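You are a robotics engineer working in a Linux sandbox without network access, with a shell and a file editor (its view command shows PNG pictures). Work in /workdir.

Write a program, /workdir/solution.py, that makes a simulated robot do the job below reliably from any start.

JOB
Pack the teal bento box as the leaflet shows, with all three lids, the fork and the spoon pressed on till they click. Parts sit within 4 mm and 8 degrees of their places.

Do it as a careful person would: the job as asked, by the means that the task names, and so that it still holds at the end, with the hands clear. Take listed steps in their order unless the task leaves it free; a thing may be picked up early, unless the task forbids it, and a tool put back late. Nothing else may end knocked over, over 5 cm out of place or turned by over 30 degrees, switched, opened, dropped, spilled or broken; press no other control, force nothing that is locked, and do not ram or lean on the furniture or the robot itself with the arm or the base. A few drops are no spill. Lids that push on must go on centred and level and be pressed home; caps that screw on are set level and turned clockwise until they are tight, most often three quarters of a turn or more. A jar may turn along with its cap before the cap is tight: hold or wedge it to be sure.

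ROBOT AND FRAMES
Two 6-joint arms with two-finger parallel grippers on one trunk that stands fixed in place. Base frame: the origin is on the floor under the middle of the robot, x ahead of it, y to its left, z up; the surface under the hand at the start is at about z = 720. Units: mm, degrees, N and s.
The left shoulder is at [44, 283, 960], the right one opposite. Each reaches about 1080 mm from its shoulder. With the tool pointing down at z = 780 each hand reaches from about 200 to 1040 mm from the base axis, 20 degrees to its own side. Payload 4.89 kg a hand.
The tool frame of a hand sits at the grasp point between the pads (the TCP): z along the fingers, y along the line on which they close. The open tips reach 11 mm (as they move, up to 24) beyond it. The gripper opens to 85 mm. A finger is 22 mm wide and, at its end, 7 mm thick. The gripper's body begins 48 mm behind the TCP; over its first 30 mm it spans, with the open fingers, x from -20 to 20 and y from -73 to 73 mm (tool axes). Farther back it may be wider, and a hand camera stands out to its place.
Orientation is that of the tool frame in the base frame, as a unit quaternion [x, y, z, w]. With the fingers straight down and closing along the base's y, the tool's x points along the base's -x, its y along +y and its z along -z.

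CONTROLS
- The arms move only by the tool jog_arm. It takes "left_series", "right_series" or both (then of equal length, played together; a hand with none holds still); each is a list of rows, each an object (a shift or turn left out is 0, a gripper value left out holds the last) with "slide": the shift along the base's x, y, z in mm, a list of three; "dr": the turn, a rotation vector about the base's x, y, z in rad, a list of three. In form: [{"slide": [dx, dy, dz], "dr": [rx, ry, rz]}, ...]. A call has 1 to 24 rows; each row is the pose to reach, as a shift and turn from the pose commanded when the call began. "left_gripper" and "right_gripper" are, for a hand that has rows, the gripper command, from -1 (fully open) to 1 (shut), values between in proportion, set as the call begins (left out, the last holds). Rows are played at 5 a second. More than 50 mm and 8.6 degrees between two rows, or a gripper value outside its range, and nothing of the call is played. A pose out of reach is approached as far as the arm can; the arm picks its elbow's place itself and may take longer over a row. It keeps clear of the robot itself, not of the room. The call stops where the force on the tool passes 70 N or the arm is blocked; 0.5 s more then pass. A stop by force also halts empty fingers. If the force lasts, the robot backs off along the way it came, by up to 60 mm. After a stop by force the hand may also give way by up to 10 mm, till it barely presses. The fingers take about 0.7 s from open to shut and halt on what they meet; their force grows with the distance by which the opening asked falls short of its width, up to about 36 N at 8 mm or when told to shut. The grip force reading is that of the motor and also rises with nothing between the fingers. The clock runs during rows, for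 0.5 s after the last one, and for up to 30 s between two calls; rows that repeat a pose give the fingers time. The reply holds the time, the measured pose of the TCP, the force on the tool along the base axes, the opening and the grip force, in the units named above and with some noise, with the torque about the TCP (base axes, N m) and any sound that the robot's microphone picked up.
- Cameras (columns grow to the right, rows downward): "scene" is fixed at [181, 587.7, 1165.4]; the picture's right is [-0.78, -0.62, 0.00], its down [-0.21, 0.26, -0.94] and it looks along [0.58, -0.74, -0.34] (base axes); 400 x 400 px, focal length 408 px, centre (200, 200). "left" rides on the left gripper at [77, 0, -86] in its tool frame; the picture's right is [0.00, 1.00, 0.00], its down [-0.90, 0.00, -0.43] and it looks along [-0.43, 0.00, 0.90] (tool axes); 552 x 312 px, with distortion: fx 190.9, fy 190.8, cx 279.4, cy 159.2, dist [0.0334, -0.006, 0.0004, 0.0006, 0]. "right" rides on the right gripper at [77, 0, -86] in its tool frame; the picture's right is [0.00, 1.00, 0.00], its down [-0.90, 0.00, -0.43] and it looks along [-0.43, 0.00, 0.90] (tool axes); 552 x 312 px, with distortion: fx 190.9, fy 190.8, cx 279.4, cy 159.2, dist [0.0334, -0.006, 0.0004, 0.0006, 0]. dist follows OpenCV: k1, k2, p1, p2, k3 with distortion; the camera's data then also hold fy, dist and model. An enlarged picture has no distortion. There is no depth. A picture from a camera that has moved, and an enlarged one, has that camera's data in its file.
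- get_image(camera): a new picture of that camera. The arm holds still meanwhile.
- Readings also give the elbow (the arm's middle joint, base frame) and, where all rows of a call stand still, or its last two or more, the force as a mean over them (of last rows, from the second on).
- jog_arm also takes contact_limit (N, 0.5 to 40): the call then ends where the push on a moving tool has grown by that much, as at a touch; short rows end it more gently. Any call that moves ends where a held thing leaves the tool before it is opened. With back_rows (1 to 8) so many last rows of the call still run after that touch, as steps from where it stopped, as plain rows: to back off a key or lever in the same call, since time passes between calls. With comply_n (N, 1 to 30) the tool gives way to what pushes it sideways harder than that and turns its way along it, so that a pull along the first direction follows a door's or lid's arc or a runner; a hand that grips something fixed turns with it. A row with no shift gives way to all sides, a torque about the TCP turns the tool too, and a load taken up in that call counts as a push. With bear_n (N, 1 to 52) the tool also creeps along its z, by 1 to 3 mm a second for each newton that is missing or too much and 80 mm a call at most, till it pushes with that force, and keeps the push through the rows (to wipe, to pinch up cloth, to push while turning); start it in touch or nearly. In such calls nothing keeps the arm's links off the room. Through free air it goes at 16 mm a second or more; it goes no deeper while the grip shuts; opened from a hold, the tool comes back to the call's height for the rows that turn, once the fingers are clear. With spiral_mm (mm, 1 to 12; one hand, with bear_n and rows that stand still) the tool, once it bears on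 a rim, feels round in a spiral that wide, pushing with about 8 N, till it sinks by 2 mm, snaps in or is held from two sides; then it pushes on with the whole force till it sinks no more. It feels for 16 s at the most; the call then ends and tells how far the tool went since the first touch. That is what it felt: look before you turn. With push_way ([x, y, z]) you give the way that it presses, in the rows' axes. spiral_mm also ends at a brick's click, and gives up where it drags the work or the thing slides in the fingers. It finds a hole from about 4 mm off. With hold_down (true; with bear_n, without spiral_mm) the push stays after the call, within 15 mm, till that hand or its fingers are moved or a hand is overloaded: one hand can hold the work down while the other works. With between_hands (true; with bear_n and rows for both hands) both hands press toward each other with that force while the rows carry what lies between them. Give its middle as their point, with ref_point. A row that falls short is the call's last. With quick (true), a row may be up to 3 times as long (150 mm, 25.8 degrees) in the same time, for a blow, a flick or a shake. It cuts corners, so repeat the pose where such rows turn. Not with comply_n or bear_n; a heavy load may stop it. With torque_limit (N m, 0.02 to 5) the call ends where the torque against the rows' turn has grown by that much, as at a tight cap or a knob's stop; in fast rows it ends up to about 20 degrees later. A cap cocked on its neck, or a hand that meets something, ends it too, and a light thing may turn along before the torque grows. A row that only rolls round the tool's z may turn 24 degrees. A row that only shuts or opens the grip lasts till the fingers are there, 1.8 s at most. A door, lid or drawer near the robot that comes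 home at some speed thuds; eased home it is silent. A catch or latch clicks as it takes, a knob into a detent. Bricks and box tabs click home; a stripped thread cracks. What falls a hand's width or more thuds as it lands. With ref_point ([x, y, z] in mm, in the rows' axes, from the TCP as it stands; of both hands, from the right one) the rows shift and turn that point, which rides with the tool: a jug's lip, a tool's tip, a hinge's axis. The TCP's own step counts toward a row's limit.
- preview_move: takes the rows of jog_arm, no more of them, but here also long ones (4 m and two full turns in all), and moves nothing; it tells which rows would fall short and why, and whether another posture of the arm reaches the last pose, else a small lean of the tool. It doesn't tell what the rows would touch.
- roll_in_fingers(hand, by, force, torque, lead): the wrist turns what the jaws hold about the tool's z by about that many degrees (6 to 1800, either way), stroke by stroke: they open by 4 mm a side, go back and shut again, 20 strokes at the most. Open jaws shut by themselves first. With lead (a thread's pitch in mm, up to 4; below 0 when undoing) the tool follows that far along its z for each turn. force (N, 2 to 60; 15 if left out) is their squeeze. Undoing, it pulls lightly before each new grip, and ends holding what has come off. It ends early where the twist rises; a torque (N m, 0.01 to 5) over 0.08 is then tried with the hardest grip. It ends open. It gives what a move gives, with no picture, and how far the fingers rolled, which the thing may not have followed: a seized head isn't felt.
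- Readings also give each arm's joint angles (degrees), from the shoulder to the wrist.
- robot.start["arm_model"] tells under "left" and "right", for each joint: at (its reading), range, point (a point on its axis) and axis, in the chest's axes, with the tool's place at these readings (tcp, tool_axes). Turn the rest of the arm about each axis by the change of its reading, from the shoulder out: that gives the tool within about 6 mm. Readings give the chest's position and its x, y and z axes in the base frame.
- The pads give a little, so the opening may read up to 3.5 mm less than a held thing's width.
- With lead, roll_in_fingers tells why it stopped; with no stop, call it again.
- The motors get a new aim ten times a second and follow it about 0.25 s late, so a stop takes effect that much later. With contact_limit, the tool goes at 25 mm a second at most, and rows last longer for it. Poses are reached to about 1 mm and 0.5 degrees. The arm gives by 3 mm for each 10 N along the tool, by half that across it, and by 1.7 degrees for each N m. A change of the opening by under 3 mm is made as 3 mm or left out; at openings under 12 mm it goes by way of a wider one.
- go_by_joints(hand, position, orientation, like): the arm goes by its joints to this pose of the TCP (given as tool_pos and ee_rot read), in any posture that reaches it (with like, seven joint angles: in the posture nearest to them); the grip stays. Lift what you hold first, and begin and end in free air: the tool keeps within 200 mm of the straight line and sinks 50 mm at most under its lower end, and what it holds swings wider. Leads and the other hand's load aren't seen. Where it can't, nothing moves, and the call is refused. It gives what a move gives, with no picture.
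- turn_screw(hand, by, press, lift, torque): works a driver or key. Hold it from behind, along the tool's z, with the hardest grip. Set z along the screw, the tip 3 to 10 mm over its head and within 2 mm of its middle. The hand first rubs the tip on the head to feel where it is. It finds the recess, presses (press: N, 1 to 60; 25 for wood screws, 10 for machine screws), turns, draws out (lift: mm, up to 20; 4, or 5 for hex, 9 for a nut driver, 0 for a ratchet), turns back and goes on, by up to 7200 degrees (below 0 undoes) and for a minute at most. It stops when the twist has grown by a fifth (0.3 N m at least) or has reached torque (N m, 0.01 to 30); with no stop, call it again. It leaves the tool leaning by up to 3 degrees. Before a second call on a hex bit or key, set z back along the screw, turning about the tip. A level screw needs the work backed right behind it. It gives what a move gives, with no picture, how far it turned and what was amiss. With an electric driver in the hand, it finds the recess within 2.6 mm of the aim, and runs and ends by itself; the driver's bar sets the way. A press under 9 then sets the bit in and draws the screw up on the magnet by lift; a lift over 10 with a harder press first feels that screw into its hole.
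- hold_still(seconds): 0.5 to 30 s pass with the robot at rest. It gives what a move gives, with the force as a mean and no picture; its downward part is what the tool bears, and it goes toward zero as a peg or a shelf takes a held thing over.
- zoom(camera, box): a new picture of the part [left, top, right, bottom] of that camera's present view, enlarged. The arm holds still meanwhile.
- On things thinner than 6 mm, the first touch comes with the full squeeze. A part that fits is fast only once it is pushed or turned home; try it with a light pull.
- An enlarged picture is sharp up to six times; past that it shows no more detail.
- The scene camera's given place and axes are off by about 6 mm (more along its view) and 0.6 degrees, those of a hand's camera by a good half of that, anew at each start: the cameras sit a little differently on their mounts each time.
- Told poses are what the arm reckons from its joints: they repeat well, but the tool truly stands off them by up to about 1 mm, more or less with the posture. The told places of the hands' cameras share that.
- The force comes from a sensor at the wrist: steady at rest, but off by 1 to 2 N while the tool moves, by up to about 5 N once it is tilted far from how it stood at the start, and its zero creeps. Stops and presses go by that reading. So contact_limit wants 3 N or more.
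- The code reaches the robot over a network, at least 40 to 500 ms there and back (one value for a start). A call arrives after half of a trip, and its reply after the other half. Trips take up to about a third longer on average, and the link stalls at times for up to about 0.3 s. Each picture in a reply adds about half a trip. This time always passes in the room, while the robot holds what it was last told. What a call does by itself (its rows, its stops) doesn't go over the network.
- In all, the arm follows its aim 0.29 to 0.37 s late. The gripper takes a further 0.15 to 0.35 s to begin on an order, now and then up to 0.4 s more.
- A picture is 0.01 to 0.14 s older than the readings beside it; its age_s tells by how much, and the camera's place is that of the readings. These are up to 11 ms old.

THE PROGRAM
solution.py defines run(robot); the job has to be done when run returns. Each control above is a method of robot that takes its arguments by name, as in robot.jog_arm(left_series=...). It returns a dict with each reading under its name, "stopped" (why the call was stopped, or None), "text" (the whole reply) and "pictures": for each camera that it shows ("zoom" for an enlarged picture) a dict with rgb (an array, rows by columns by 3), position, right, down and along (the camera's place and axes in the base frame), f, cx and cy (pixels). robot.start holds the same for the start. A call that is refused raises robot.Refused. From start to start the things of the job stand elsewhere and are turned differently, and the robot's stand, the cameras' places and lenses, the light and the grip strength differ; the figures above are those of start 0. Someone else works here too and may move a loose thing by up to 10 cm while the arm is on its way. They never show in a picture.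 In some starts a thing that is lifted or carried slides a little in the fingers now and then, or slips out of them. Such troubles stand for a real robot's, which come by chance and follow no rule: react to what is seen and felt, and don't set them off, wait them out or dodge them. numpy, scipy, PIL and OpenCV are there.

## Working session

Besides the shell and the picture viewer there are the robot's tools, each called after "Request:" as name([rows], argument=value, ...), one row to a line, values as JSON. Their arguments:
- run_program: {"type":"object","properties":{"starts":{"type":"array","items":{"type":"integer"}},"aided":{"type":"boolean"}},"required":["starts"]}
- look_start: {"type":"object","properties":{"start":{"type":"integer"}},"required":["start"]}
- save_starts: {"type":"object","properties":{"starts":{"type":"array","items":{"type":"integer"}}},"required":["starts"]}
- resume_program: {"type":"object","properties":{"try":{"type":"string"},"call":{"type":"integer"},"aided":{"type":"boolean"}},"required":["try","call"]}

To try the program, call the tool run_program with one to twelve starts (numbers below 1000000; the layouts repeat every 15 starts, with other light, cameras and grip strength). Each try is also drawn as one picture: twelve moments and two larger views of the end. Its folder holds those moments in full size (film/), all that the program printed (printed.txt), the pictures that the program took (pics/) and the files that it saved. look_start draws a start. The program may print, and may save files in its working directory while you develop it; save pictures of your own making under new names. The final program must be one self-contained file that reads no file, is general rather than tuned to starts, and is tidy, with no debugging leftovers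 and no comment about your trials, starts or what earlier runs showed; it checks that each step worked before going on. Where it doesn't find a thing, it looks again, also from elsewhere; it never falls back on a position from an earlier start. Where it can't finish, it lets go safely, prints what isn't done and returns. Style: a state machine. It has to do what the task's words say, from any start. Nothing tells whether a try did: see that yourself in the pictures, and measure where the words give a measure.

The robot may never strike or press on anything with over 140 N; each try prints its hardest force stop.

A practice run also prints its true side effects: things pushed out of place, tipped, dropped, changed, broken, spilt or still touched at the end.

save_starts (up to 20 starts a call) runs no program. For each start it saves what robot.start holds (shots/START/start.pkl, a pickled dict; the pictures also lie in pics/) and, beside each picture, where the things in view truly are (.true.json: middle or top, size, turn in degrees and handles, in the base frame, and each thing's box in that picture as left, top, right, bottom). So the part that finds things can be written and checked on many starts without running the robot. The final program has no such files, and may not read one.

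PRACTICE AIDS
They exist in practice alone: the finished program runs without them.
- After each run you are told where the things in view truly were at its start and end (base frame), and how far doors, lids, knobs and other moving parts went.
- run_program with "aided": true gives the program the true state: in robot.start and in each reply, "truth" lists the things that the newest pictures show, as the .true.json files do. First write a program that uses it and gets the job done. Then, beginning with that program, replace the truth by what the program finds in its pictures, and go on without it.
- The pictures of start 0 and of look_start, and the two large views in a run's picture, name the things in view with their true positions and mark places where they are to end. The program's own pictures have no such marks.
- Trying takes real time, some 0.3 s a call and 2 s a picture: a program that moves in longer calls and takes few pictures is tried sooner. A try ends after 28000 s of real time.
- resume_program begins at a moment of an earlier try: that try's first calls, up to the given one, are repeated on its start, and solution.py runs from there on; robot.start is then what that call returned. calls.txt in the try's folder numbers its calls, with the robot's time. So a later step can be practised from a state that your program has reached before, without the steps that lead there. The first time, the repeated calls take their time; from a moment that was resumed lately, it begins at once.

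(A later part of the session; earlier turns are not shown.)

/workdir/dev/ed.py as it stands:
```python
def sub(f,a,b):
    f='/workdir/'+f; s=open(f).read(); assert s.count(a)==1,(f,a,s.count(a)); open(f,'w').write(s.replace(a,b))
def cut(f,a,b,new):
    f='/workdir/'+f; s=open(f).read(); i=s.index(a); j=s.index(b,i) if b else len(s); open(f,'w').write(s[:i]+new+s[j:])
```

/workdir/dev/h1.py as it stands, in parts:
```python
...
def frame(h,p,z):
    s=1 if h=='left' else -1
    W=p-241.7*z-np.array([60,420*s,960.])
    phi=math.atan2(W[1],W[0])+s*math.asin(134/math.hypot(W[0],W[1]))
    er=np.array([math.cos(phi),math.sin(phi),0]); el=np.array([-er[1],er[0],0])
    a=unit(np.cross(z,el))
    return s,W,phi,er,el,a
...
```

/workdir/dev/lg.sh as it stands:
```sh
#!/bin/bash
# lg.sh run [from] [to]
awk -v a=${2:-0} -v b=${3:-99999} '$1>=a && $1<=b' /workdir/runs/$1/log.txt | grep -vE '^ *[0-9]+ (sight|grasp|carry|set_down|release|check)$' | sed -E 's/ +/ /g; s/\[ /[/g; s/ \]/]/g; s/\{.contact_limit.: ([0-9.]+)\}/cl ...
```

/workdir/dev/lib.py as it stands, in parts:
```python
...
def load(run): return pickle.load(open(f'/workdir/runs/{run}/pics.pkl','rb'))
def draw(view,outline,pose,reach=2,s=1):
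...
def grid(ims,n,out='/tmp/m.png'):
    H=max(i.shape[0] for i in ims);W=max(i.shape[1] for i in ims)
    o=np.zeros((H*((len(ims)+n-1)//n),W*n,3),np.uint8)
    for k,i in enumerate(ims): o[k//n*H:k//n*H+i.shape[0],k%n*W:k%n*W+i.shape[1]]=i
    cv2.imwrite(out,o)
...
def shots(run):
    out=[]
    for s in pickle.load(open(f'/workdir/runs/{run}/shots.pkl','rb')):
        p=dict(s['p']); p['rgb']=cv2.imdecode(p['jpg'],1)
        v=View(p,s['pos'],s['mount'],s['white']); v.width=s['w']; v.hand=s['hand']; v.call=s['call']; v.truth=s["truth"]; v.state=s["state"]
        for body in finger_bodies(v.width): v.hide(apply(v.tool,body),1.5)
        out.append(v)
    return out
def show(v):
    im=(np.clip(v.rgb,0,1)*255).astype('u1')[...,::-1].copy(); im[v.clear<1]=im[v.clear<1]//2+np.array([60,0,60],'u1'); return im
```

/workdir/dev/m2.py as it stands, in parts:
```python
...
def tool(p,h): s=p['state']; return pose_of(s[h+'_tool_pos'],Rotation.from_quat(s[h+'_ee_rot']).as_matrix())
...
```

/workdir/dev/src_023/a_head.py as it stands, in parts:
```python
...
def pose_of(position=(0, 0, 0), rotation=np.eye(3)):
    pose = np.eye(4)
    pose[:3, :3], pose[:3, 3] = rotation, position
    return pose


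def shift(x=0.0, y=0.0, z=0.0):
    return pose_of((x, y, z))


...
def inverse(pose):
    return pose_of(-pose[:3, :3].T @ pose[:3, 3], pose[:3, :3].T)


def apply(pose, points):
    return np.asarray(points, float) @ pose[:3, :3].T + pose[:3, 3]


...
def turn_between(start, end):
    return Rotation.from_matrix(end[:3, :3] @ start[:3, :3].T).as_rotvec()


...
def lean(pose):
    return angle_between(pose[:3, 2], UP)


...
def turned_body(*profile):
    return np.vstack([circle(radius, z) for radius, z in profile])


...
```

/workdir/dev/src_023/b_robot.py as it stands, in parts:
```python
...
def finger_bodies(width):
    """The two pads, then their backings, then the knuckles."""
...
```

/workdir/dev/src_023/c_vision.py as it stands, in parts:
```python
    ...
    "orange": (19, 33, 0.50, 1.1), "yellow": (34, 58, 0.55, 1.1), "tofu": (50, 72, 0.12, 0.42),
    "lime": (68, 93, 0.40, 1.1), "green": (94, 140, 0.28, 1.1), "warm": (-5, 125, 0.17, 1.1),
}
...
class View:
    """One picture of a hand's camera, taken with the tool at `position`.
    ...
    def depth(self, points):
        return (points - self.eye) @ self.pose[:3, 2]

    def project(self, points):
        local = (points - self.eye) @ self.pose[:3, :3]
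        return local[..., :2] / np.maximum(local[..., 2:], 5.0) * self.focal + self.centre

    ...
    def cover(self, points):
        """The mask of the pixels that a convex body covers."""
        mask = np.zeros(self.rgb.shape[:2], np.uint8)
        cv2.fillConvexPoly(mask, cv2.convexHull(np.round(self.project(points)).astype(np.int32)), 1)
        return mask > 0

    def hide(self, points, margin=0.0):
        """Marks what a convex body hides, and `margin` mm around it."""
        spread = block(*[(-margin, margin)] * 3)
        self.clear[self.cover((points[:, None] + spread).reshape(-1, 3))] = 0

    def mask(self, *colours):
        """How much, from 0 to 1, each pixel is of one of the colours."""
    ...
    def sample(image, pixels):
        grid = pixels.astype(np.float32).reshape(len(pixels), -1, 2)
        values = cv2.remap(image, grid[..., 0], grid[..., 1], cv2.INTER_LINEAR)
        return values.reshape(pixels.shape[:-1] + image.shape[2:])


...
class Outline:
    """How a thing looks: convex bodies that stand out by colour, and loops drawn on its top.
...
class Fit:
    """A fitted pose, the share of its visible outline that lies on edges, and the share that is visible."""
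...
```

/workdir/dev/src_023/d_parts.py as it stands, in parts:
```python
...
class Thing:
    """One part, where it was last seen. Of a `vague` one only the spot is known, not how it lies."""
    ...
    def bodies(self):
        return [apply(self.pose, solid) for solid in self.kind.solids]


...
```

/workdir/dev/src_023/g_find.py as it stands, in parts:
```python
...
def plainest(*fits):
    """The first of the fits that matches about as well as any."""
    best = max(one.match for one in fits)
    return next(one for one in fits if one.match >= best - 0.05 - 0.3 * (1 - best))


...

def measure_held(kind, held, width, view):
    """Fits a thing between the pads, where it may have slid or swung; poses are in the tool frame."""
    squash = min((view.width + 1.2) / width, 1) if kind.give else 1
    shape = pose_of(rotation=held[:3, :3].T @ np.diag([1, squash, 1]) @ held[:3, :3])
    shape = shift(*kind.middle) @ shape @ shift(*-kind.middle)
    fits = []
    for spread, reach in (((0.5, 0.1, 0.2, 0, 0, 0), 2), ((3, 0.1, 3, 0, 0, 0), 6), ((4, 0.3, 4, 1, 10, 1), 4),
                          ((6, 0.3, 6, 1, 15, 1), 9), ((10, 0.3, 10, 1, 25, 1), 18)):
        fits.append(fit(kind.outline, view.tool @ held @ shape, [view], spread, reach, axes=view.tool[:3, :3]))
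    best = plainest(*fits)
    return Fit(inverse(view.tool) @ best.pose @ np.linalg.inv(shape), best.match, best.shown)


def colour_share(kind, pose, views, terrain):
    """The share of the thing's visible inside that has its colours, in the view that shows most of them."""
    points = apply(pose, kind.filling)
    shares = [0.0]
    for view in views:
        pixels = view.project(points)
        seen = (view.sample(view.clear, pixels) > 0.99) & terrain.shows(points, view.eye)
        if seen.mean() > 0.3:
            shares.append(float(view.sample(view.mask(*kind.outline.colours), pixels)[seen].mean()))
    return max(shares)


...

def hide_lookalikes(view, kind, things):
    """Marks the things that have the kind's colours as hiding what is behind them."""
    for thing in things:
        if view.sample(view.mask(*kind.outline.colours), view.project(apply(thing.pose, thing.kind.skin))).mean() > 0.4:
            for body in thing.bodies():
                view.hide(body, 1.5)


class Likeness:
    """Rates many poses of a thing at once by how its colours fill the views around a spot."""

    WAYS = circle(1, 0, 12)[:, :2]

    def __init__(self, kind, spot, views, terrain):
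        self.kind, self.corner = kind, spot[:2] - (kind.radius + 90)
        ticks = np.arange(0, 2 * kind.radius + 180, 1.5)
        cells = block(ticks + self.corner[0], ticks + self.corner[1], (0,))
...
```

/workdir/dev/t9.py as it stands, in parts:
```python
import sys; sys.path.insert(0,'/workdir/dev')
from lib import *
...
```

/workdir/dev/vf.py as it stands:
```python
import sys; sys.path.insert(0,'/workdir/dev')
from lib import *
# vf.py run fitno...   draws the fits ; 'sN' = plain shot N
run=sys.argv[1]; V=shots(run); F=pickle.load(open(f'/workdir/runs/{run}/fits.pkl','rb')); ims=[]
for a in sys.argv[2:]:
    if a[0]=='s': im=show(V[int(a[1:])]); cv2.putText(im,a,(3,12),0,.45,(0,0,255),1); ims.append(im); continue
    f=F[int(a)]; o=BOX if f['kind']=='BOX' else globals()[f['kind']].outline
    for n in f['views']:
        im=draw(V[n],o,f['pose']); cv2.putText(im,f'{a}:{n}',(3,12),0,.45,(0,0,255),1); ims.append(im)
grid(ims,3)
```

View /tmp/m.png

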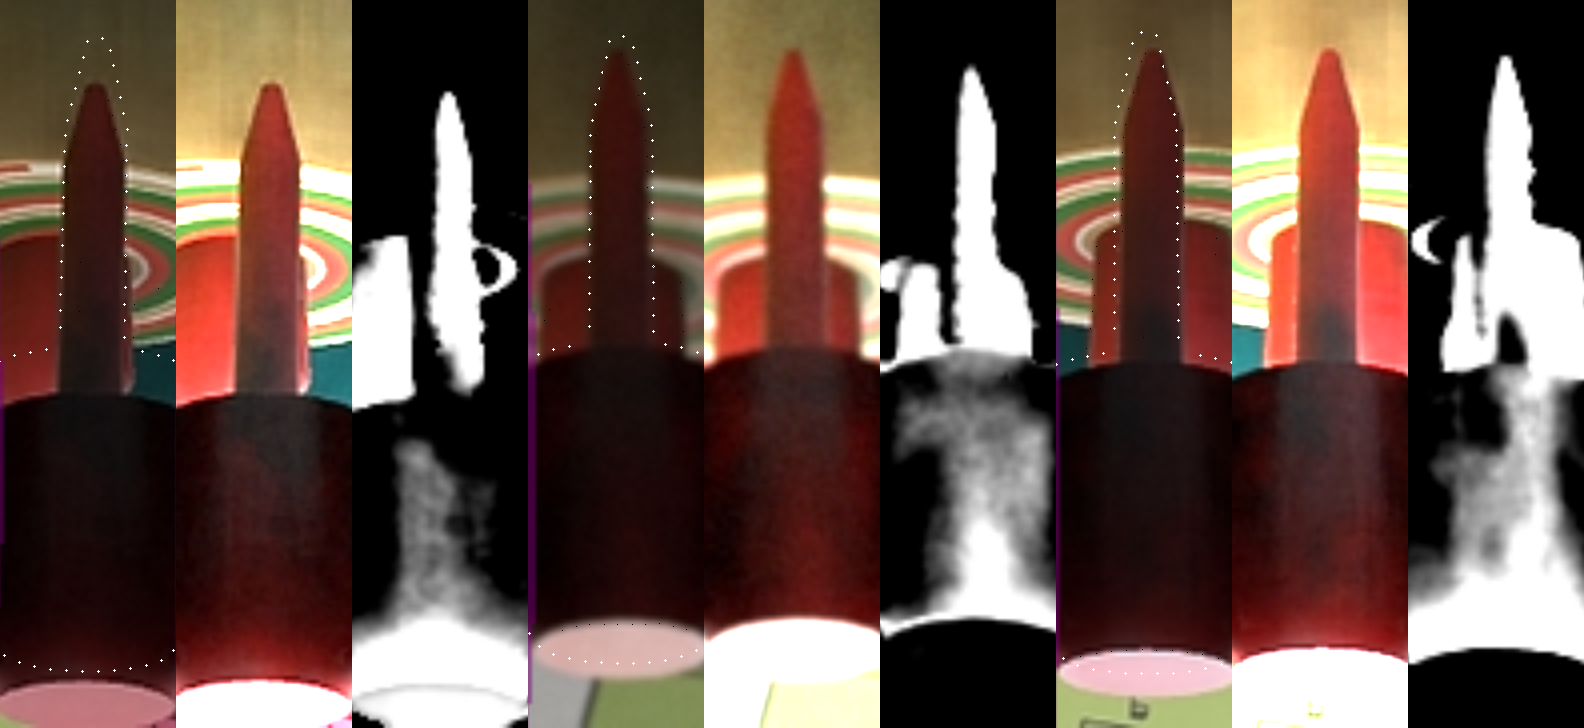

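```bash
cd /workdir; cat > /tmp/e.py <<'EOF'
import sys; sys.path.insert(0,'/workdir/dev')
from ed import *
G='src/g_find.py'
cut(G,'def measure_held(','def colour_share','''def measure_held(kind, held, width, view, others):
    """Fits a thing between the pads, where it may have slid or even swung; poses are in the tool frame."""
    def fit_within(spread, reach):
        return fit(kind.outline, view.tool @ held @ shape, [view], spread, reach, axes=view.tool[:3, :3])

    view = without_lookalikes(view, kind, others)
    squash = min((view.width + 1.2) / width, 1) if kind.give else 1
    shape = pose_of(rotation=held[:3, :3].T @ np.diag([1, squash, 1]) @ held[:3, :3])
    shape = shift(*kind.middle) @ shape @ shift(*-kind.middle)
    slid = plainest(fit_within((0.5, 0.1, 0.2, 0, 0, 0), 2), *(fit_within((3, 0.1, 3, 0, 0, 0), reach) for reach in (6, 12)))
    swung = plainest(*(fit_within((size, 0.3, size, 1, 2.5 * size, 1), reach) for size, reach in ((4, 4), (6, 9), (10, 18))))
    swing = math.degrees(np.linalg.norm(turn_between(slid.pose, swung.pose)))
    best = swung if swung.match > max(slid.match + 0.05 + 0.015 * min(swing, 16), 0.7) else slid
    return Fit(inverse(view.tool) @ best.pose @ np.linalg.inv(shape), best.match, best.shown)


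''')
cut(G,'def hide_lookalikes','class Likeness','''def without_lookalikes(view, kind, things):
    """The view, with the things that have the kind's colours marked as hiding what they cover."""
    view = copy(view)
    view.clear = view.clear.copy()
    for thing in things:
        colour = view.sample(view.mask(*kind.outline.colours), view.project(apply(thing.pose, thing.kind.skin)))
        if thing.kind is kind or colour.mean() > 0.4:
            for body in thing.bodies():
                view.hide(body, 1.5)
    return view


''')
EOF
python /tmp/e.py; cat > dev/t10.py <<'EOF'
import sys; sys.path.insert(0,'/workdir/dev')
from lib import *
import os
D=pickle.load(open('/tmp/held.pkl','rb')); ST={}
_f=fit; M=[]
def fit(*a,**k):
    r=_f(*a,**k); M.append(r.match); return r
for o in D:
    k=globals()[o['kind']]; s=o['shot']
    if len(sys.argv)>1 and o['kind'] not in sys.argv[1:]: continue
    if lean(o['nominal'])>100 or o['true']['tilt']>100: continue
    p=dict(s['p']); p['rgb']=cv2.imdecode(p['jpg'],1); v=View(p,s['pos'],s['mount'],s['white']); v.width=s['w']
    for b in finger_bodies(v.width): v.hide(apply(v.tool,b),1.5)
    f=f"runs/{o['run']}/states.pkl"; others=[]
    if os.path.exists(f):
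        st=[x for x in ST.setdefault(f,None) or pickle.load(open(f,'rb')) if x['call']<=s['call']][-1]
        others=[Thing(globals()[n],P) for n,P,vg,pk in st['things'] if pk or n!=o['kind']]
    w={'WRAP':42}.get(o['kind'],47.5); M.clear()
    r=measure_held(k,inverse(v.tool)@o['nominal'],w,v,others); P=v.tool@r.pose
    d=o['true']['centre']-apply(P,k.middle); dt=o['true']['tilt']-lean(P); d0=o['true']['centre']-apply(o['nominal'],k.middle)
    if np.linalg.norm(d)>2.2 or abs(dt)>3.5 or r.match<0.7: print(o['run'][2:],o['n'],o['kind'],'err',d.round(1),'%.0f'%dt,'| nominal err',d0.round(1),'%.0f'%(o['true']['tilt']-lean(o['nominal'])),'m',(100*np.array(M)).round().astype(int),'%.2f sh %.2f'%(r.match,r.shown))
EOF
python dev/t10.py
```

```text
0_start15 21 DIVIDER err [ 1.   0.2 -4.5] -0 | nominal err [ 1.   0.2 -4.5] -0 m [] 0.97 sh 0.48
0_start15 22 DIVIDER err [ 1.1 -0.  -4.5] 1 | nominal err [ 1.1 -0.  -4.5] 1 m [] 0.93 sh 0.48
0_start15 23 DIVIDER err [ 1.1 -0.2 -7.8] -0 | nominal err [ 1.1 -0.2 -7.8] -0 m [] 0.97 sh 0.48
0_start15 24 DIVIDER err [ 2.8  1.1 -5.6] 5 | nominal err [ 2.2  1.  -7.7] 5 m [] 0.82 sh 0.51
0_start15 25 DIVIDER err [ 2.2 -0.2 -6.7] 1 | nominal err [ 2.3 -0.2 -6.7] 1 m [] 0.96 sh 0.44
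0_start15 26 DIVIDER err [ 1.9  0.1 -6. ] 1 | nominal err [ 1.9  0.1 -6. ] 1 m [] 0.96 sh 0.44
0_start16 31 PEPPER_POT err [ 0.   0.2 -0.1] -0 | nominal err [-0.1  0.4 -0.1] -0 m [] 0.68 sh 0.67
0_start16 73 WRAP err [-0.4  0.8 -0.1] -0 | nominal err [-0.2  0.6 -0.1] -0 m [] 0.69 sh 0.58
0_start17 26 DIVIDER err [-2.9 -0.2  0.1] -0 | nominal err [-0.  -0.1  0. ] -0 m [] 0.93 sh 0.35
0_start18 21 DIVIDER err [-3.4 -0.1 -0.8] -0 | nominal err [-1.2 -0.1 -0.4] -0 m [] 0.98 sh 0.38
0_start18 58 CARROT_CUP err [ 0.4 -1.2 -2.1] -0 | nominal err [ 0.2 -0.9 -2.1] -0 m [] 0.95 sh 0.51
0_start18 87 PICK err [ 13.2  -0.2 -14.5] 16 | nominal err [ 15.2  -0.2 -12.3] 16 m [] 0.68 sh 0.44
0_start18 88 PICK err [ 5.3 -0.2 -3.3] -0 | nominal err [ 14.3  -0.2 -10.9] 10 m [] 0.94 sh 0.54
0_start18 89 PICK err [ 4.7  0.3 -2. ] 2 | nominal err [ 4.6  0.3 -2. ] 2 m [] 0.64 sh 0.55
0_start19 70 WRAP err [ 0.1 -0.4  0. ] -0 | nominal err [ 0.3 -0.6  0. ] -0 m [] 0.65 sh 0.58
0_start20 31 PEPPER_POT err [-3.8  1.6  3.2] -0 | nominal err [ 0.8  0.7 -0.8] -0 m [] 0.59 sh 0.71
0_start20 73 WRAP err [-0.5  0.4 -0.9] -0 | nominal err [-0.1 -0.1 -0.8] -0 m [] 0.60 sh 0.59
0_start20 86 PICK err [0.7 0.3 0.9] -10 | nominal err [0.6 0.6 0.6] 2 m [] 0.74 sh 0.52
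0_start21 76 WRAP err [-0.3  0.1  1.4] 5 | nominal err [-1.6  1.1 -1.3] 7 m [] 0.80 sh 0.62
0_start21 79 WRAP err [ 0.9 -0.9 -4.7] 7 | nominal err [ -1.8   2.5 -10.1] 7 m [] 0.80 sh 0.66
0_start21 82 WRAP err [-3.6 -3.5  2.9] 9 | nominal err [-0.2  0.4  3.1] 9 m [] 0.92 sh 0.47
0_start24 31 PEPPER_POT err [ 0.4  0.2 -0.5] -0 | nominal err [ 0.5 -0.  -0.4] -0 m [] 0.64 sh 0.71
0_start24 58 CARROT_CUP err [ 0.6 -1.3 -2.3] -0 | nominal err [ 0.7 -1.5 -2.2] -0 m [] 1.00 sh 0.57
3_start22 47 PEPPER_POT err [ 0.5  0.7 -0.3] -0 | nominal err [ 0.4  0.8 -0.4] -0 m [] 0.65 sh 0.67
3_start22 48 PEPPER_POT err [ 0.1  0.3 -0.2] -0 | nominal err [ 0.   0.4 -0.3] -0 m [] 0.66 sh 0.67
3_start22 105 PICK err [0.1 0.8 0.9] -2 | nominal err [0.1 0.8 0.9] -2 m [] 0.00 sh 0.00
3_start22 106 PICK err [-0.4  1.2  0.3] -2 | nominal err [-0.4  1.2  0.3] -2 m [] 0.00 sh 0.00
3_start22 109 PICK err [0.4 0.3 2.1] 2 | nominal err [0.4 0.3 2.1] 2 m [] 0.25 sh 0.18
3_start25 21 DIVIDER err [-6.4 -0.1 -0.3] -0 | nominal err [-6.4 -0.1 -0.3] -0 m [] 0.86 sh 0.44
3_start25 22 DIVIDER err [-4.8 -0.2 -1.2] 2 | nominal err [-1.7 -0.2 -0.8] 2 m [] 0.98 sh 0.42
3_start25 23 DIVIDER err [-1.9 -0.6  1.7] 1 | nominal err [-1.9 -0.6  1.7] 1 m [] 0.94 sh 0.46
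3_start25 24 DIVIDER err [-2.  -0.5  1.9] 1 | nominal err [-2.  -0.5  1.9] 1 m [] 0.94 sh 0.46
3_start25 25 DIVIDER err [-4.9 -0.1  3.5] 4 | nominal err [-4.9 -0.1  3.5] 4 m [] 0.92 sh 0.45
3_start25 26 DIVIDER err [-5.3 -0.7  3.3] 4 | nominal err [-5.3 -0.7  3.3] 4 m [] 0.92 sh 0.44
3_start26 21 DIVIDER err [ 1.1  1.2 -2. ] 1 | nominal err [ 2.1  1.2 -2. ] 1 m [] 0.98 sh 0.55
3_start26 22 DIVIDER err [ 1.   0.6 -1.9] -0 | nominal err [ 1.   0.7 -1.9] -0 m [] 1.00 sh 0.55
3_start26 41 PEPPER_POT err [ 0.6 -0.3 -0.3] -0 | nominal err [ 0.8 -0.6 -0.1] -0 m [] 0.67 sh 0.67
3_start26 42 PEPPER_POT err [ 0.8 -0.8 -0.6] -0 | nominal err [ 1.1 -1.1 -0.4] -0 m [] 0.66 sh 0.66
3_start26 47 TOFU_POT err [ 0.2  1.  -1.2] -0 | nominal err [ 0.4  0.8 -1. ] -0 m [] 0.45 sh 0.69
3_start26 48 TOFU_POT err [-0.3  1.3 -1.6] -0 | nominal err [-0.   1.  -1.3] -0 m [] 0.55 sh 0.68
3_start26 98 PICK err [ 1.3 -0.8  1.9] 2 | nominal err [ 0.7 -0.8  0.1] 2 m [] 0.35 sh 0.13
3_start27 66 WRAP err [ 1.7 -2.7 -5.3] 23 | nominal err [ 1.7 -2.7 -5.3] 23 m [] 0.90 sh 0.59
3_start27 67 WRAP err [ 1.5 -2.1 -5.5] 24 | nominal err [ 1.5 -2.1 -5.5] 24 m [] 0.91 sh 0.59
3_start27 68 WRAP err [ 2.2 -2.5 -7.1] 25 | nominal err [ 2.  -2.4 -7.1] 25 m [] 0.89 sh 0.59
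3_start27 69 WRAP err [ 2.6 -3.  -7. ] 25 | nominal err [ 2.6 -2.9 -7.1] 25 m [] 0.89 sh 0.59
3_start27 70 WRAP err [ 2.1 -2.2 -5.6] 28 | nominal err [ 2.9 -3.1 -8.7] 28 m [] 0.79 sh 0.60
3_start28 69 WRAP err [ 0.5 -0.3  0.4] -0 | nominal err [ 0.5 -0.2  0.4] -0 m [] 0.50 sh 0.44
3_start29 112 WRAP err [-0.5 -0.3  0.1] -0 | nominal err [-0.3 -0.5  0.1] -0 m [] 0.56 sh 0.43
3_start30 98 PICK err [ 0.5  0.1 -0.6] 2 | nominal err [ 0.7  0.1 -0.4] 2 m [] 0.40 sh 0.11
3_start31 36 TOFU_POT err [ 0.3  0.4 -2.4] -0 | nominal err [ 0.3  0.4 -2.4] -0 m [] 0.74 sh 0.71
3_start31 89 PICK err [-0.7  0.9 -1. ] 2 | nominal err [-0.5  0.9 -0.8] 2 m [] 0.50 sh 0.10
3_start33 41 POT_LID err [ 1.  -1.5  1.3] 1 | nominal err [ 0.2 -0.5  1.5] 1 m [] 0.92 sh 0.40
3_start33 100 PICK err [ 0.7  0.6 -0.8] 2 | nominal err [ 0.7  0.6 -0.7] 2 m [] 0.55 sh 0.15
3_start33 114 ICE_PACK err [ 0.4 -2.4 -0.3] -1 | nominal err [ 0.4 -0.4 -0. ] -0 m [] 0.95 sh 0.72
3_start34 27 DIVIDER err [-3.6  0.1 -0.9] -0 | nominal err [ 0.6  0.1 -0.3] -0 m [] 0.98 sh 0.37
3_start34 91 PICK err [ 0.7 -0.5 -0.6] 2 | nominal err [ 0.9 -0.5 -0.4] 2 m [] 0.50 sh 0.14
3_start35 31 PEPPER_POT err [ 0.8 -0.  -1.2] -0 | nominal err [ 1.1 -0.1 -1. ] -0 m [] 0.60 sh 0.66
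3_start35 32 PEPPER_POT err [-0.4 -0.  -0.2] -0 | nominal err [-0.1 -0.1 -0. ] -0 m [] 0.65 sh 0.65
3_start35 40 TOFU_POT err [ 0.3 -0.  -0.9] -0 | nominal err [ 0.1  0.  -0.9] -0 m [] 0.23 sh 0.39
3_start35 41 TOFU_POT err [ 0.1  0.6 -0.6] -0 | nominal err [-0.   0.6 -0.6] -0 m [] 0.33 sh 0.68
3_start35 92 PICK err [-0.6  0.1  0.8] 4 | nominal err [ 0.1 -0.6  0.9] 4 m [] 0.93 sh 0.73
3_start35 95 PICK err [1.  0.2 1.5] 1 | nominal err [0.8 0.2 0.6] 1 m [] 0.40 sh 0.10
```

```bash
cd /workdir; W=190 dev/lg.sh 023_start26 25 100 | grep -v found; python dev/vf.py 023_start26 6; cp /tmp/m.png /tmp/a.png;  python dev/vf.py 023_start34 32 ;  python - <<'EOF'
import cv2,numpy as np
a,b=cv2.imread('/tmp/a.png'),cv2.imread('/tmp/m.png'); a[:,1104:]=b[:,:552]
cv2.imwrite('/tmp/m.png',a)
EOF
```

```text
 30 left [1.7 -1.1 2.7] [0.1 -0.3 0.3] [0.6] [896.6 -81.1 729.6] -0.06236049339634633
 30 right [0.2 2.8 -3.7] [-0.1 -0.1 0.2] [0.3] [896.6 -79.6 729.1] 0.24370499637075882
 30 survey
 49 fit#0 BOX [11, 12, 13, 14, 15, 16, 17, 18] m 0.72 sh 0.31 [896.9 -81.2 729.1] lean 0.0 d [0.2 -1.5 0.] rot [-0. 0. -0.3]
 49 cpu 5s
 51 ===== right divider try 1 L cost 7.3 w 3 room 12.2 tilt 31 32 [921.3 314.7 750.1]
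 55 fit#2 measure [19, 20] m 70 *82 81 82 71 66 sh 0.75 [915.7 313.6 730.3] lean 1.0 d [-5.2 -3.5 -1.9] rot [-8.6 -1.3 -0.]
 56 l [908.7 314.3 804.6] F [0.3 1.4 -1.6] w 22.1 0.0 
 57 l cl6 [909.1 314.4 775.1] F [0.2 0.5 -1.5] w 22.1 0.0 
 58 l [909. 314.5 775.1] F [0.3 0.5 -1.2] w 2.7 36.6 
 60 fit#8 measure_held [21] m 94 *98 100 100 100 sh 0.55 [898. -120.3 790.] lean 0.3 d [1.1 0. 0.] rot [-0. 0. -0.]
 63 l cl6 [888.4 -117.2 817.8] F [0. 0.5 -1.3] w 2.7 36.9 
 65 l cl8 [889.1 -118.9 810.5] F [0.4 1.6 -0.4] w 2.7 36.7 row 8 : 
 65 !! Blocked('the divider did not enter its seat')
 65 recover
 67 -> carry divider
 69 fit#12 measure_held [22] m *100 100 100 100 100 sh 0.55 [897. -119.6 789.9] lean 0.1 d [-0. 0. -0.] rot [0. -0. 0.]
 72 l cl6 [889.5 -117.3 818.] F [-0.3 0.4 -0.8] w 2.7 37.0 
 74 l cl8 [888.7 -118.8 779.3] F [0.7 0.6 0.2] w 2.7 37.0 row 23 : 
 75 l [888.6 -118.8 779.4] F [0.1 0.5 -0.9] w 20.7 0.1 
 76 l [888.7 -118.9 824.3] F [0.3 1.2 -1.5] w 20.7 0.0 
 76 left at [-0.1 0.7 1.] rot [-0. 0.2 -0.]
 80 fit#22 measure [23, 24] m 99 98 98 99 98 *98 sh 0.40 [896.2 -119. 733.6] lean 0.0 d [-0.3 -0.1 -1.] rot [0. -0.2 0.1]
 80 judged divider [0.8 0. 0.] True -> choose
 80 inspect
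 90 fit#23 BOX [25, 26, 27, 28] m 0.99 sh 0.86 [896.9 -80.1 729.1] lean 0.0 d [0.1 1. 0.] rot [-0. 0. 0.3]
 90 fit#24 DIVIDER [25, 26, 27, 28] m 0.93 sh 0.50 [897.2 -117.3 733.1] lean 0.0 d [0.8 0.2 0.] rot [-0. 0. -0.1]
 90 believable divider True m 0.93 share 0.43
 90 undone ['left divider', 'pepper pot', 'tofu pot']
 92 ===== left divider try 1 L cost 5.6 w 3 room 8.1 tilt 16 16 [919.5 278.4 746.3]
 96 fit#30 measure [29, 30] m 98 97 98 98 98 *96 sh 0.81 [917. 278.9 729.6] lean 0.0 d [-2.6 -0. 1.2] rot [-1.5 0.4 0.2]
 98 l cl6 [913.3 279.1 774.8] F [-0.1 0.9 -1.] w 16.7 0.0 
 99 l [913.3 279.1 774.9] F [-0.2 0.4 -0.9] w 2.7 36.5 
```

View /tmp/m.png

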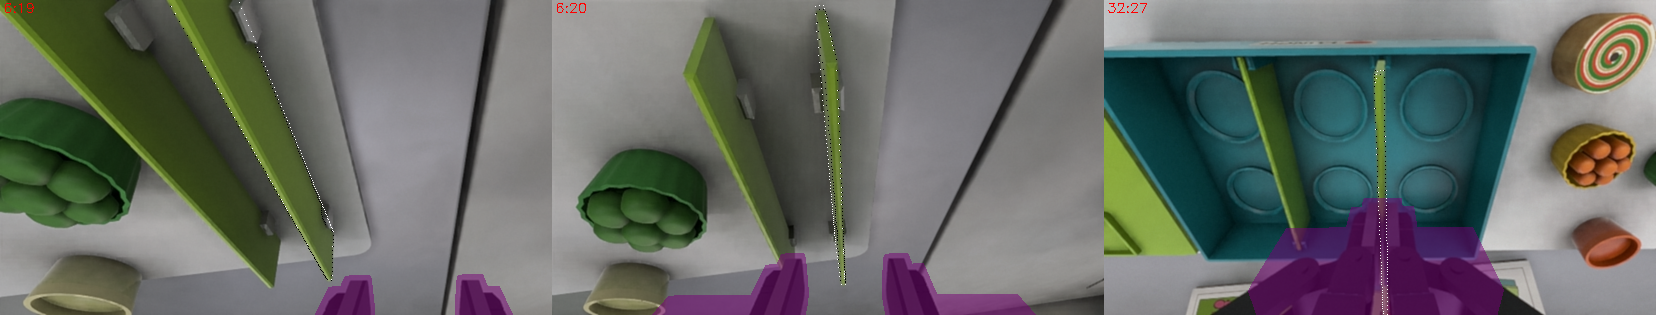

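```bash
cd /workdir; for d in runs/023* runs/020*; do echo "${d#runs/} $(grep -E '^ *[0-9]+ (left|right) \[' $d/log.txt | sed -E 's/^ *[0-9]+ //; s/ +/ /g; s/(\.[0-9]{2})[0-9]+$/\1/' | tr '\n' ' ') $(grep -E 'fit#.* BOX' $d/log.txt | tail -2 | head -1 | sed -E 's/.* m /m /; s/lean.*//')"; done; python - <<'EOF'
import sys; sys.path.insert(0,'/workdir/dev')
from lib import *
ims=[]
for r,n,c in(('023_start25',20,(274,45)),('023_start34',27,(277,68)),('023_start25',21,(279,55)),('023_start26',20,(150,45))):
    v=shots(r)[n]; s=8
    ims.append(np.hstack([cv2.resize(a[c[1]-30:c[1]+40,c[0]-20:c[0]+20],None,fx=s,fy=s,interpolation=cv2.INTER_CUBIC) for a in (show(v),(v.mask('lime')*255).astype('u1')[...,None].repeat(3,2))]))
    print(v.hsv[c[1]-12:c[1]+12:3,c[0]].round(2).tolist())
grid(ims,2)
EOF
```

```text
023_start22 left [-2.8 -0.4 -6.4] [ 0.1 -0. -0.3] [0.4] [ 896.8 -130.1 729. ] 0.06 right [3.8 2.8 5.1] [ 0.4 -0.1 -0.3] [0.5] [ 897.2 -130.5 729.1] -0.02  m 0.12 sh 0.97 [ 915.4 -109.6  691.6] 
023_start23 left [-1.4 1.9 -0.9] [-0.1 -0.1 -0.5] [0.2] [796.6 -29.5 729.1] -0.08 right [-2.1 1.8 -5.3] [ 0.1 -0. -0.2] [0.] [796.6 -30.3 728.9] 0.30  m 0.01 sh 0.84 [858.6  59.4 729. ] 
023_start25 left [-3.3 0.3 2.4] [ 0.2 -0.1 0.1] [0.] [847.6 -29.7 729.1] -0.12 right [-0.6 -1.1 -2.2] [0.2 0.1 0. ] [0.1] [846.8 -31. 729.1] 0.05  m 0.71 sh 0.32 [847.3 -31.  729.1] 
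023_start26 left [ 1.7 -1.1 2.7] [ 0.1 -0.3 0.3] [0.6] [896.6 -81.1 729.6] -0.06 right [ 0.2 2.8 -3.7] [-0.1 -0.1 0.2] [0.3] [896.6 -79.6 729.1] 0.24  m 0.10 sh 0.97 [894.8 -58.  728.9] 
023_start27 left [ 0.7 -2.3 -2.2] [ 0.2 0.2 -0.2] [0.3] [796.9 -29.7 729.1] -0.14 right [-0.3 -1. -4.2] [ 0.2 -0. 0.2] [0.5] [796.7 -29.2 729.3] 0.01  m 0.86 sh 0.31 [796.9 -29.4 729.3] 
023_start28 left [ 1.6 3.5 -1.6] [ 0.1 -0.2 0.1] [-0.1] [ 796.8 -129.9 729. ] -0.08 right [ 0.2 0.7 -9.1] [-0.1 -0.2 0.4] [-0.] [ 797. -130. 729.1] 0.18  m 0.05 sh 0.65 [869.2 -58.7 729. ] 
023_start29 left [1. 2.5 4.1] [-0.3 -0.4 0.3] [0.2] [797.1 19.7 729. ] -0.05 right [ 1.9 0.3 -8.8] [-0.1 -0.1 0.2] [0.6] [797. 20.2 729.1] 0.04  m 0.84 sh 0.33 [797.9  19.7 729.1] 
023_start30 left [ 0.6 -0.6 -3.2] [0.1 0.3 0.2] [0.5] [ 796.7 -179.9 729.3] 0.04 right [ 4.4 1.1 -5.2] [-0. -0.1 0.3] [0.3] [ 797.2 -179.7 729.2] -0.02  m 0.00 sh 0.74 [ 839.8 -238.2  729. ] 
023_start31 left [ 0.9 -2.7 0.5] [ 0.2 -0.1 0.1] [0.9] [ 846.9 -129.6 729.5] -0.28 right [-0. 0.6 -8.8] [-0.4 0. -0.3] [0.3] [ 847.3 -129.7 729.2] 0.22  m 0.22 sh 0.70 [ 844.3 -168.4  729.8] 
023_start33 left [ 0.8 1.8 -5.1] [ 0.3 -0.1 -0.3] [0.1] [796.6 -79.9 729. ] -0.29 right [-2.4 0.3 -5.7] [-0.1 -0.5 0.3] [0.3] [796.8 -79.2 729. ] -0.06  m 0.00 sh 0.69 [ 829.5 -139.2  729. ] 
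023_start34 left [ 4. 2.6 -4. ] [ 0.1 -0.1 0.3] [0.2] [847. -29.7 729.1] -0.22 right [-1.2 0.2 -1. ] [ 0.1 -0.1 -0.4] [0.3] [847. -29.6 729.2] 0.06  m 0.15 sh 0.69 [925.2 -14.9 691.8] 
023_start35 left [-1.3 -1.1 5.8] [ 0.3 -0. 0.2] [0.5] [897. -80.2 729.3] -0.02 right [-3.5 0.7 -2.4] [ 0.2 -0. -0.3] [0.3] [897. -80.2 729.2] 0.13  m 0.06 sh 0.59 [ 968.4 -150.8  729.6] 
020_start15 left [-0.9 3. -1.8] [ 0.2 -0.1 -0.2] [0.4] [ 797.6 -179.6 729.1] 0.17 right [-1.8 2.4 -3.4] [-0. 0. -0.2] [0.6] [ 796.9 -180.1 729.4] -0.04  
020_start16 left [ 4.2 -0.1 -2.1] [ 0.2 -0.1 0.1] [0.4] [ 847.2 -130.7 729.2] -0.25 right [-0.3 2.2 1.3] [ 0.1 -0.3 0.3] [0.4] [ 847.1 -130.4 729.2] -0.24  
020_start17 left [ 0.2 -4.7 -4.7] [ 0.1 -0. 0.4] [0.3] [797. -29.7 728.9] -0.25 right [-0.6 1.9 1.4] [-0.1 0.2 -0.2] [0.2] [797.4 -30. 729.1] 0.11  
020_start18 left [-0.1 1.1 2.4] [0.1 0.1 0.3] [0.5] [797. -79.9 729.3] -0.13 right [-2.6 0.5 -6.5] [-0.1 -0.1 -0.4] [0.3] [796.2 -79.3 729.3] 0.21  
020_start19 left [-0.9 0.5 -3.7] [-0.3 0.2 -0.1] [0.3] [847.3 -29.7 729.2] -0.14 right [-1. 1.2 -0.1] [-0.1 -0. -0. ] [0.4] [847.2 -30.3 729.2] 0.00  
020_start20 left [-1.4 -1.6 -5.7] [-0.1 -0. 0.5] [0.5] [896.3 -80.9 729.3] -0.23 right [-0.9 1.2 3. ] [ 0.1 0.3 -0.5] [0.4] [896.7 -80. 729.3] 0.16  
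020_start21 left [-0.4 1.7 1.1] [0.5 0.1 0.3] [0.2] [ 897. -179.1 729. ] 0.08 right [-1. 2.7 -1.9] [ 0.2 -0.1 -0.4] [0.7] [ 898.1 -180. 729.5] 0.14  
020_start24 left [-0.8 -0.7 2.5] [-0.1 -0.3 0.3] [0.5] [896.7 -29.8 729.4] -0.28 right [ 0.9 -0.4 -4.6] [-0. 0.2 -0.3] [0.2] [896.5 -29.9 729.3] 0.26  
[[75.0, 0.18000000715255737, 0.5600000023841858], [78.26000213623047, 0.25, 0.5799999833106995], [77.70999908447266, 0.25999999046325684, 0.6100000143051147], [78.47000122070312, 0.28999999165534973, 0.6299999952316284], [79.0999984741211, 0.3100000023841858, 0.6299999952316284], [78.93000030517578, 0.3700000047683716, 0.6299999952316284], [79.0199966430664, 0.6299999952316284, 0.6100000143051147], [77.97000122070312, 0.6700000166893005, 0.7099999785423279]]
[[184.77000427246094, 0.7900000214576721, 0.14000000059604645], [128.1300048828125, 0.3100000023841858, 0.2199999988079071], [90.36000061035156, 0.30000001192092896, 0.5799999833106995], [87.91000366210938, 0.33000001311302185, 0.6000000238418579], [87.9800033569336, 0.3400000035762787, 0.5899999737739563], [88.62000274658203, 0.3499999940395355, 0.5899999737739563], [87.19000244140625, 0.4099999964237213, 0.5899999737739563], [81.3499984741211, 0.5899999737739563, 0.5799999833106995]]
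[[178.7100067138672, 0.25, 0.699999988079071], [108.20999908447266, 0.20000000298023224, 0.7799999713897705], [80.38999938964844, 0.3199999928474426, 0.8100000023841858], [79.20999908447266, 0.3499999940395355, 0.8100000023841858], [79.05999755859375, 0.36000001430511475, 0.800000011920929], [78.18000030517578, 0.36000001430511475, 0.7900000214576721], [78.80000305175781, 0.3700000047683716, 0.7900000214576721], [78.18000030517578, 0.3799999952316284, 0.7799999713897705]]
[[80.58999633789062, 0.5199999809265137, 0.4699999988079071], [80.4000015258789, 0.5299999713897705, 0.47999998927116394], [80.08000183105469, 0.5400000214576721, 0.47999998927116394], [80.2699966430664, 0.5400000214576721, 0.49000000953674316], [79.83999633789062, 0.5400000214576721, 0.47999998927116394], [80.16000366210938, 0.5199999809265137, 0.47999998927116394], [80.58000183105469, 0.5099999904632568, 0.4399999976158142], [80.79000091552734, 0.5, 0.3799999952316284]]
```

View /tmp/m.png

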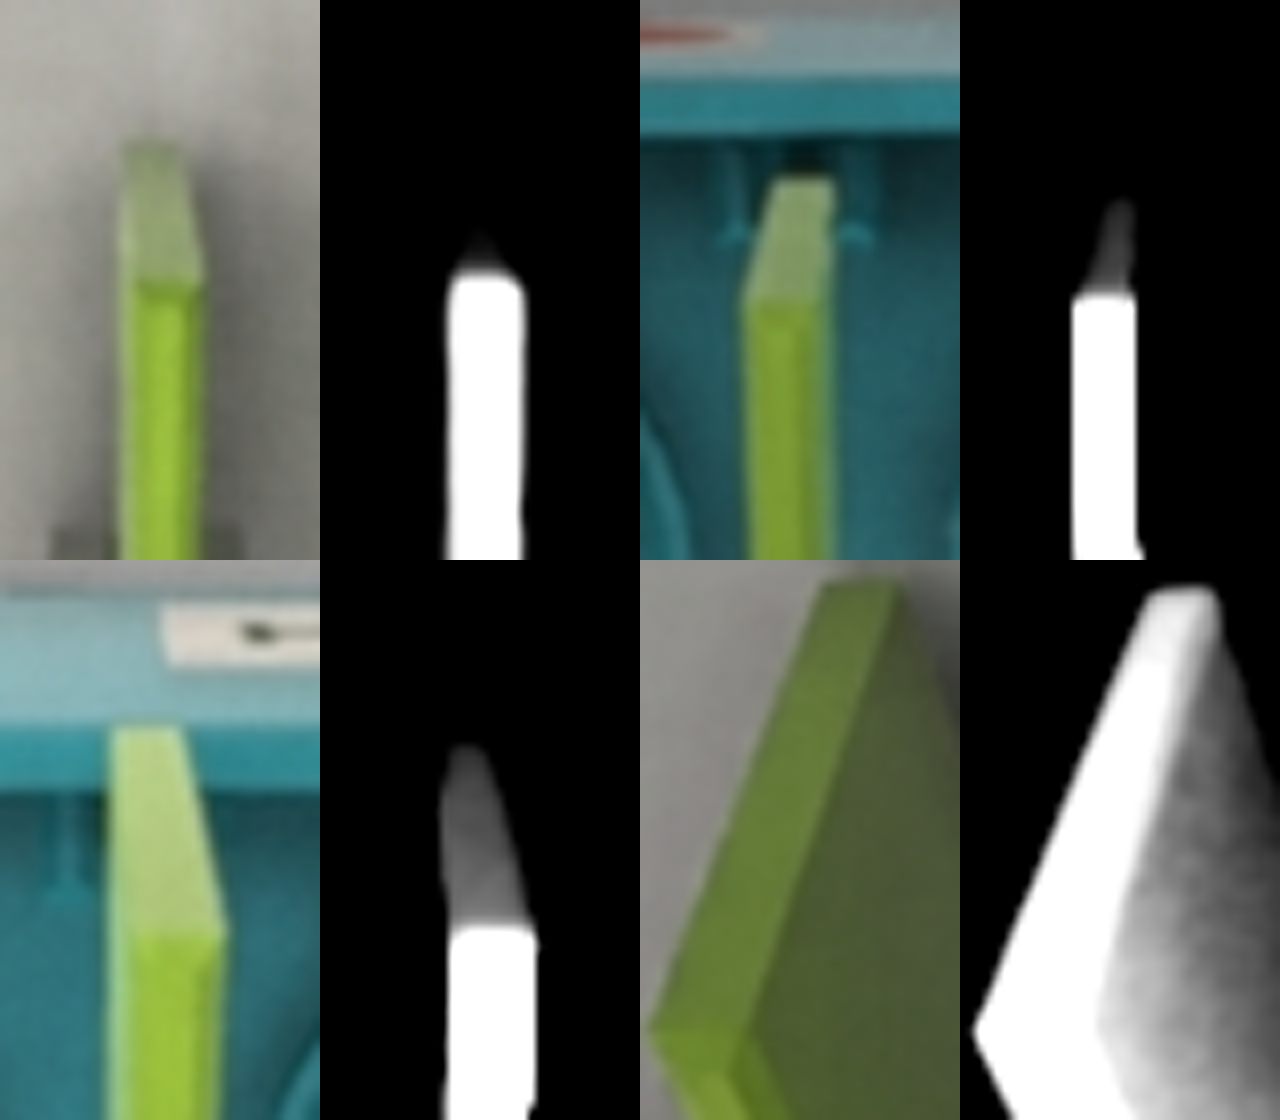

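```bash
cd /workdir; cat > /tmp/e.py <<'EOF'
import sys; sys.path.insert(0,'/workdir/dev')
from ed import *
G='src/g_find.py'; V='src/c_vision.py'
sub(V,'"lime": (68, 93, 0.40, 1.1), "green": (94, 140','"lime": (71, 95, 0.22, 1.1), "green": (95, 140')
sub(G,'''        if thing.kind is kind or colour.mean() > 0.4:
''','''        if (thing.kind is kind or colour.mean() > 0.4) and view.depth(thing.middle) > thing.kind.radius + 20:
''')
sub(G,'''    slid = plainest(fit_within((0.5, 0.1, 0.2, 0, 0, 0), 2), *(fit_within((3, 0.1, 3, 0, 0, 0), reach) for reach in (6, 12)))
''','''    slides = [fit_within((3, 0.1, 3, 0, 0, 0), reach) for reach in (6, 12)]
    slid = plainest(fit_within((0.5, 0.1, 0.2, 0, 0, 0), 2), *(one for one in slides if one.match > 0.7))
''')
EOF
python /tmp/e.py; python dev/t10.py DIVIDER PICK | cut -c1-110 | grep -v "start15 2[3-6]\|start25 2[3-6]\|start18 8"; cat > /tmp/t.py <<'EOF'
import sys; sys.path.insert(0,'/workdir/dev')
from lib import *
D=pickle.load(open('/tmp/held.pkl','rb')); ims=[]
for kn in('PEPPER_POT','TOFU_POT'):
  k=globals()[kn]; o0=k.outline
  for nm,ol in (('now',o0),('body',Outline(o0.colours,[o0.bodies[0],turned_body((21.2,0),(21.4,22))],o0.loops)),('body20',Outline(o0.colours,[o0.bodies[0],turned_body((20.2,0),(21.4,22))],o0.loops))):
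    k.outline=ol; R=[]
    for o in D:
        if o['kind']!=kn or not o['first']: continue
        s=o['shot']; p=dict(s['p']); p['rgb']=cv2.imdecode(p['jpg'],1); v=View(p,s['pos'],s['mount'],s['white']); v.width=s['w']
        for b in finger_bodies(v.width): v.hide(apply(v.tool,b),1.5)
        r=measure_held(k,inverse(v.tool)@o['nominal'],47,v,[]); P=v.tool@r.pose
        R.append((r.match,np.linalg.norm(o['true']['centre']-apply(P,k.middle))))
        if nm=='body' and len(R) in(1,5,9): ims.append(draw(v,ol,P))
    R=np.array(R); print(kn,nm,(100*R[:,0]).round().astype(int),'err',R[:,1].mean().round(2),R[:,1].max().round(1))
grid(ims,3)
EOF
python /tmp/t.py
```

```text
0_start15 21 DIVIDER err [ 1.   0.2 -4.5] -0 | nominal err [ 1.   0.2 -4.5] -0 m [] 0.97 sh 0.48
0_start15 22 DIVIDER err [ 1.1 -0.  -4.5] 1 | nominal err [ 1.1 -0.  -4.5] 1 m [] 0.93 sh 0.48
0_start20 86 PICK err [0.7 0.3 0.9] -10 | nominal err [0.6 0.6 0.6] 2 m [] 0.74 sh 0.52
3_start22 105 PICK err [0.1 0.8 0.9] -2 | nominal err [0.1 0.8 0.9] -2 m [] 0.00 sh 0.00
3_start22 106 PICK err [-0.4  1.2  0.3] -2 | nominal err [-0.4  1.2  0.3] -2 m [] 0.00 sh 0.00
3_start22 109 PICK err [0.4 0.3 2.1] 2 | nominal err [0.4 0.3 2.1] 2 m [] 0.25 sh 0.18
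3_start26 21 DIVIDER err [ 1.1  1.2 -2.1] 1 | nominal err [ 2.1  1.2 -2. ] 1 m [] 1.00 sh 0.55
3_start26 22 DIVIDER err [ 1.   0.6 -1.9] -0 | nominal err [ 1.   0.7 -1.9] -0 m [] 1.00 sh 0.55
3_start26 98 PICK err [ 0.8 -0.8  0.1] 2 | nominal err [ 0.7 -0.8  0.1] 2 m [] 0.00 sh 0.11
3_start30 98 PICK err [ 0.5  0.1 -0.6] 2 | nominal err [ 0.7  0.1 -0.4] 2 m [] 0.40 sh 0.11
3_start31 89 PICK err [-0.7  0.9 -1. ] 2 | nominal err [-0.5  0.9 -0.8] 2 m [] 0.50 sh 0.10
3_start33 100 PICK err [ 0.7  0.6 -0.8] 2 | nominal err [ 0.7  0.6 -0.7] 2 m [] 0.55 sh 0.15
3_start34 91 PICK err [ 0.7 -0.5 -0.6] 2 | nominal err [ 0.9 -0.5 -0.4] 2 m [] 0.50 sh 0.14
3_start35 92 PICK err [-0.6  0.1  0.8] 4 | nominal err [ 0.1 -0.6  0.9] 4 m [] 0.93 sh 0.73
3_start35 95 PICK err [0.9 0.2 0.7] 1 | nominal err [0.8 0.2 0.6] 1 m [] 0.15 sh 0.10
PEPPER_POT now [ 68  76  86  73  41  96  86  64  65  80  67  81  74  99 100  70  91  80  60  97] err 0.79 1.4
PEPPER_POT body [54 60 68 61 31 77 70 50 53 27 54 65 75 80 78 70 74 73 47 78] err 1.32 5.3
PEPPER_POT body20 [63 62 71 74 33 78 73 67 71 31 67 67 72 81 81 68 78 75 48 79] err 1.01 5.3
TOFU_POT now [ 78  98  98  88  97  85  98  90  91  94  84  45 100  86  93  86  74  93  91 100  35  98] err 1.02 2.4
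TOFU_POT body [58 81 80 67 78 67 81 73 73 73 35 37 82 67 74 70 55 77 68 80 21 81] err 1.13 4.1
TOFU_POT body20 [64 83 81 69 80 68 83 72 85 75 35 39 83 69 74 68 69 78 69 81 31 83] err 1.13 4.1
```

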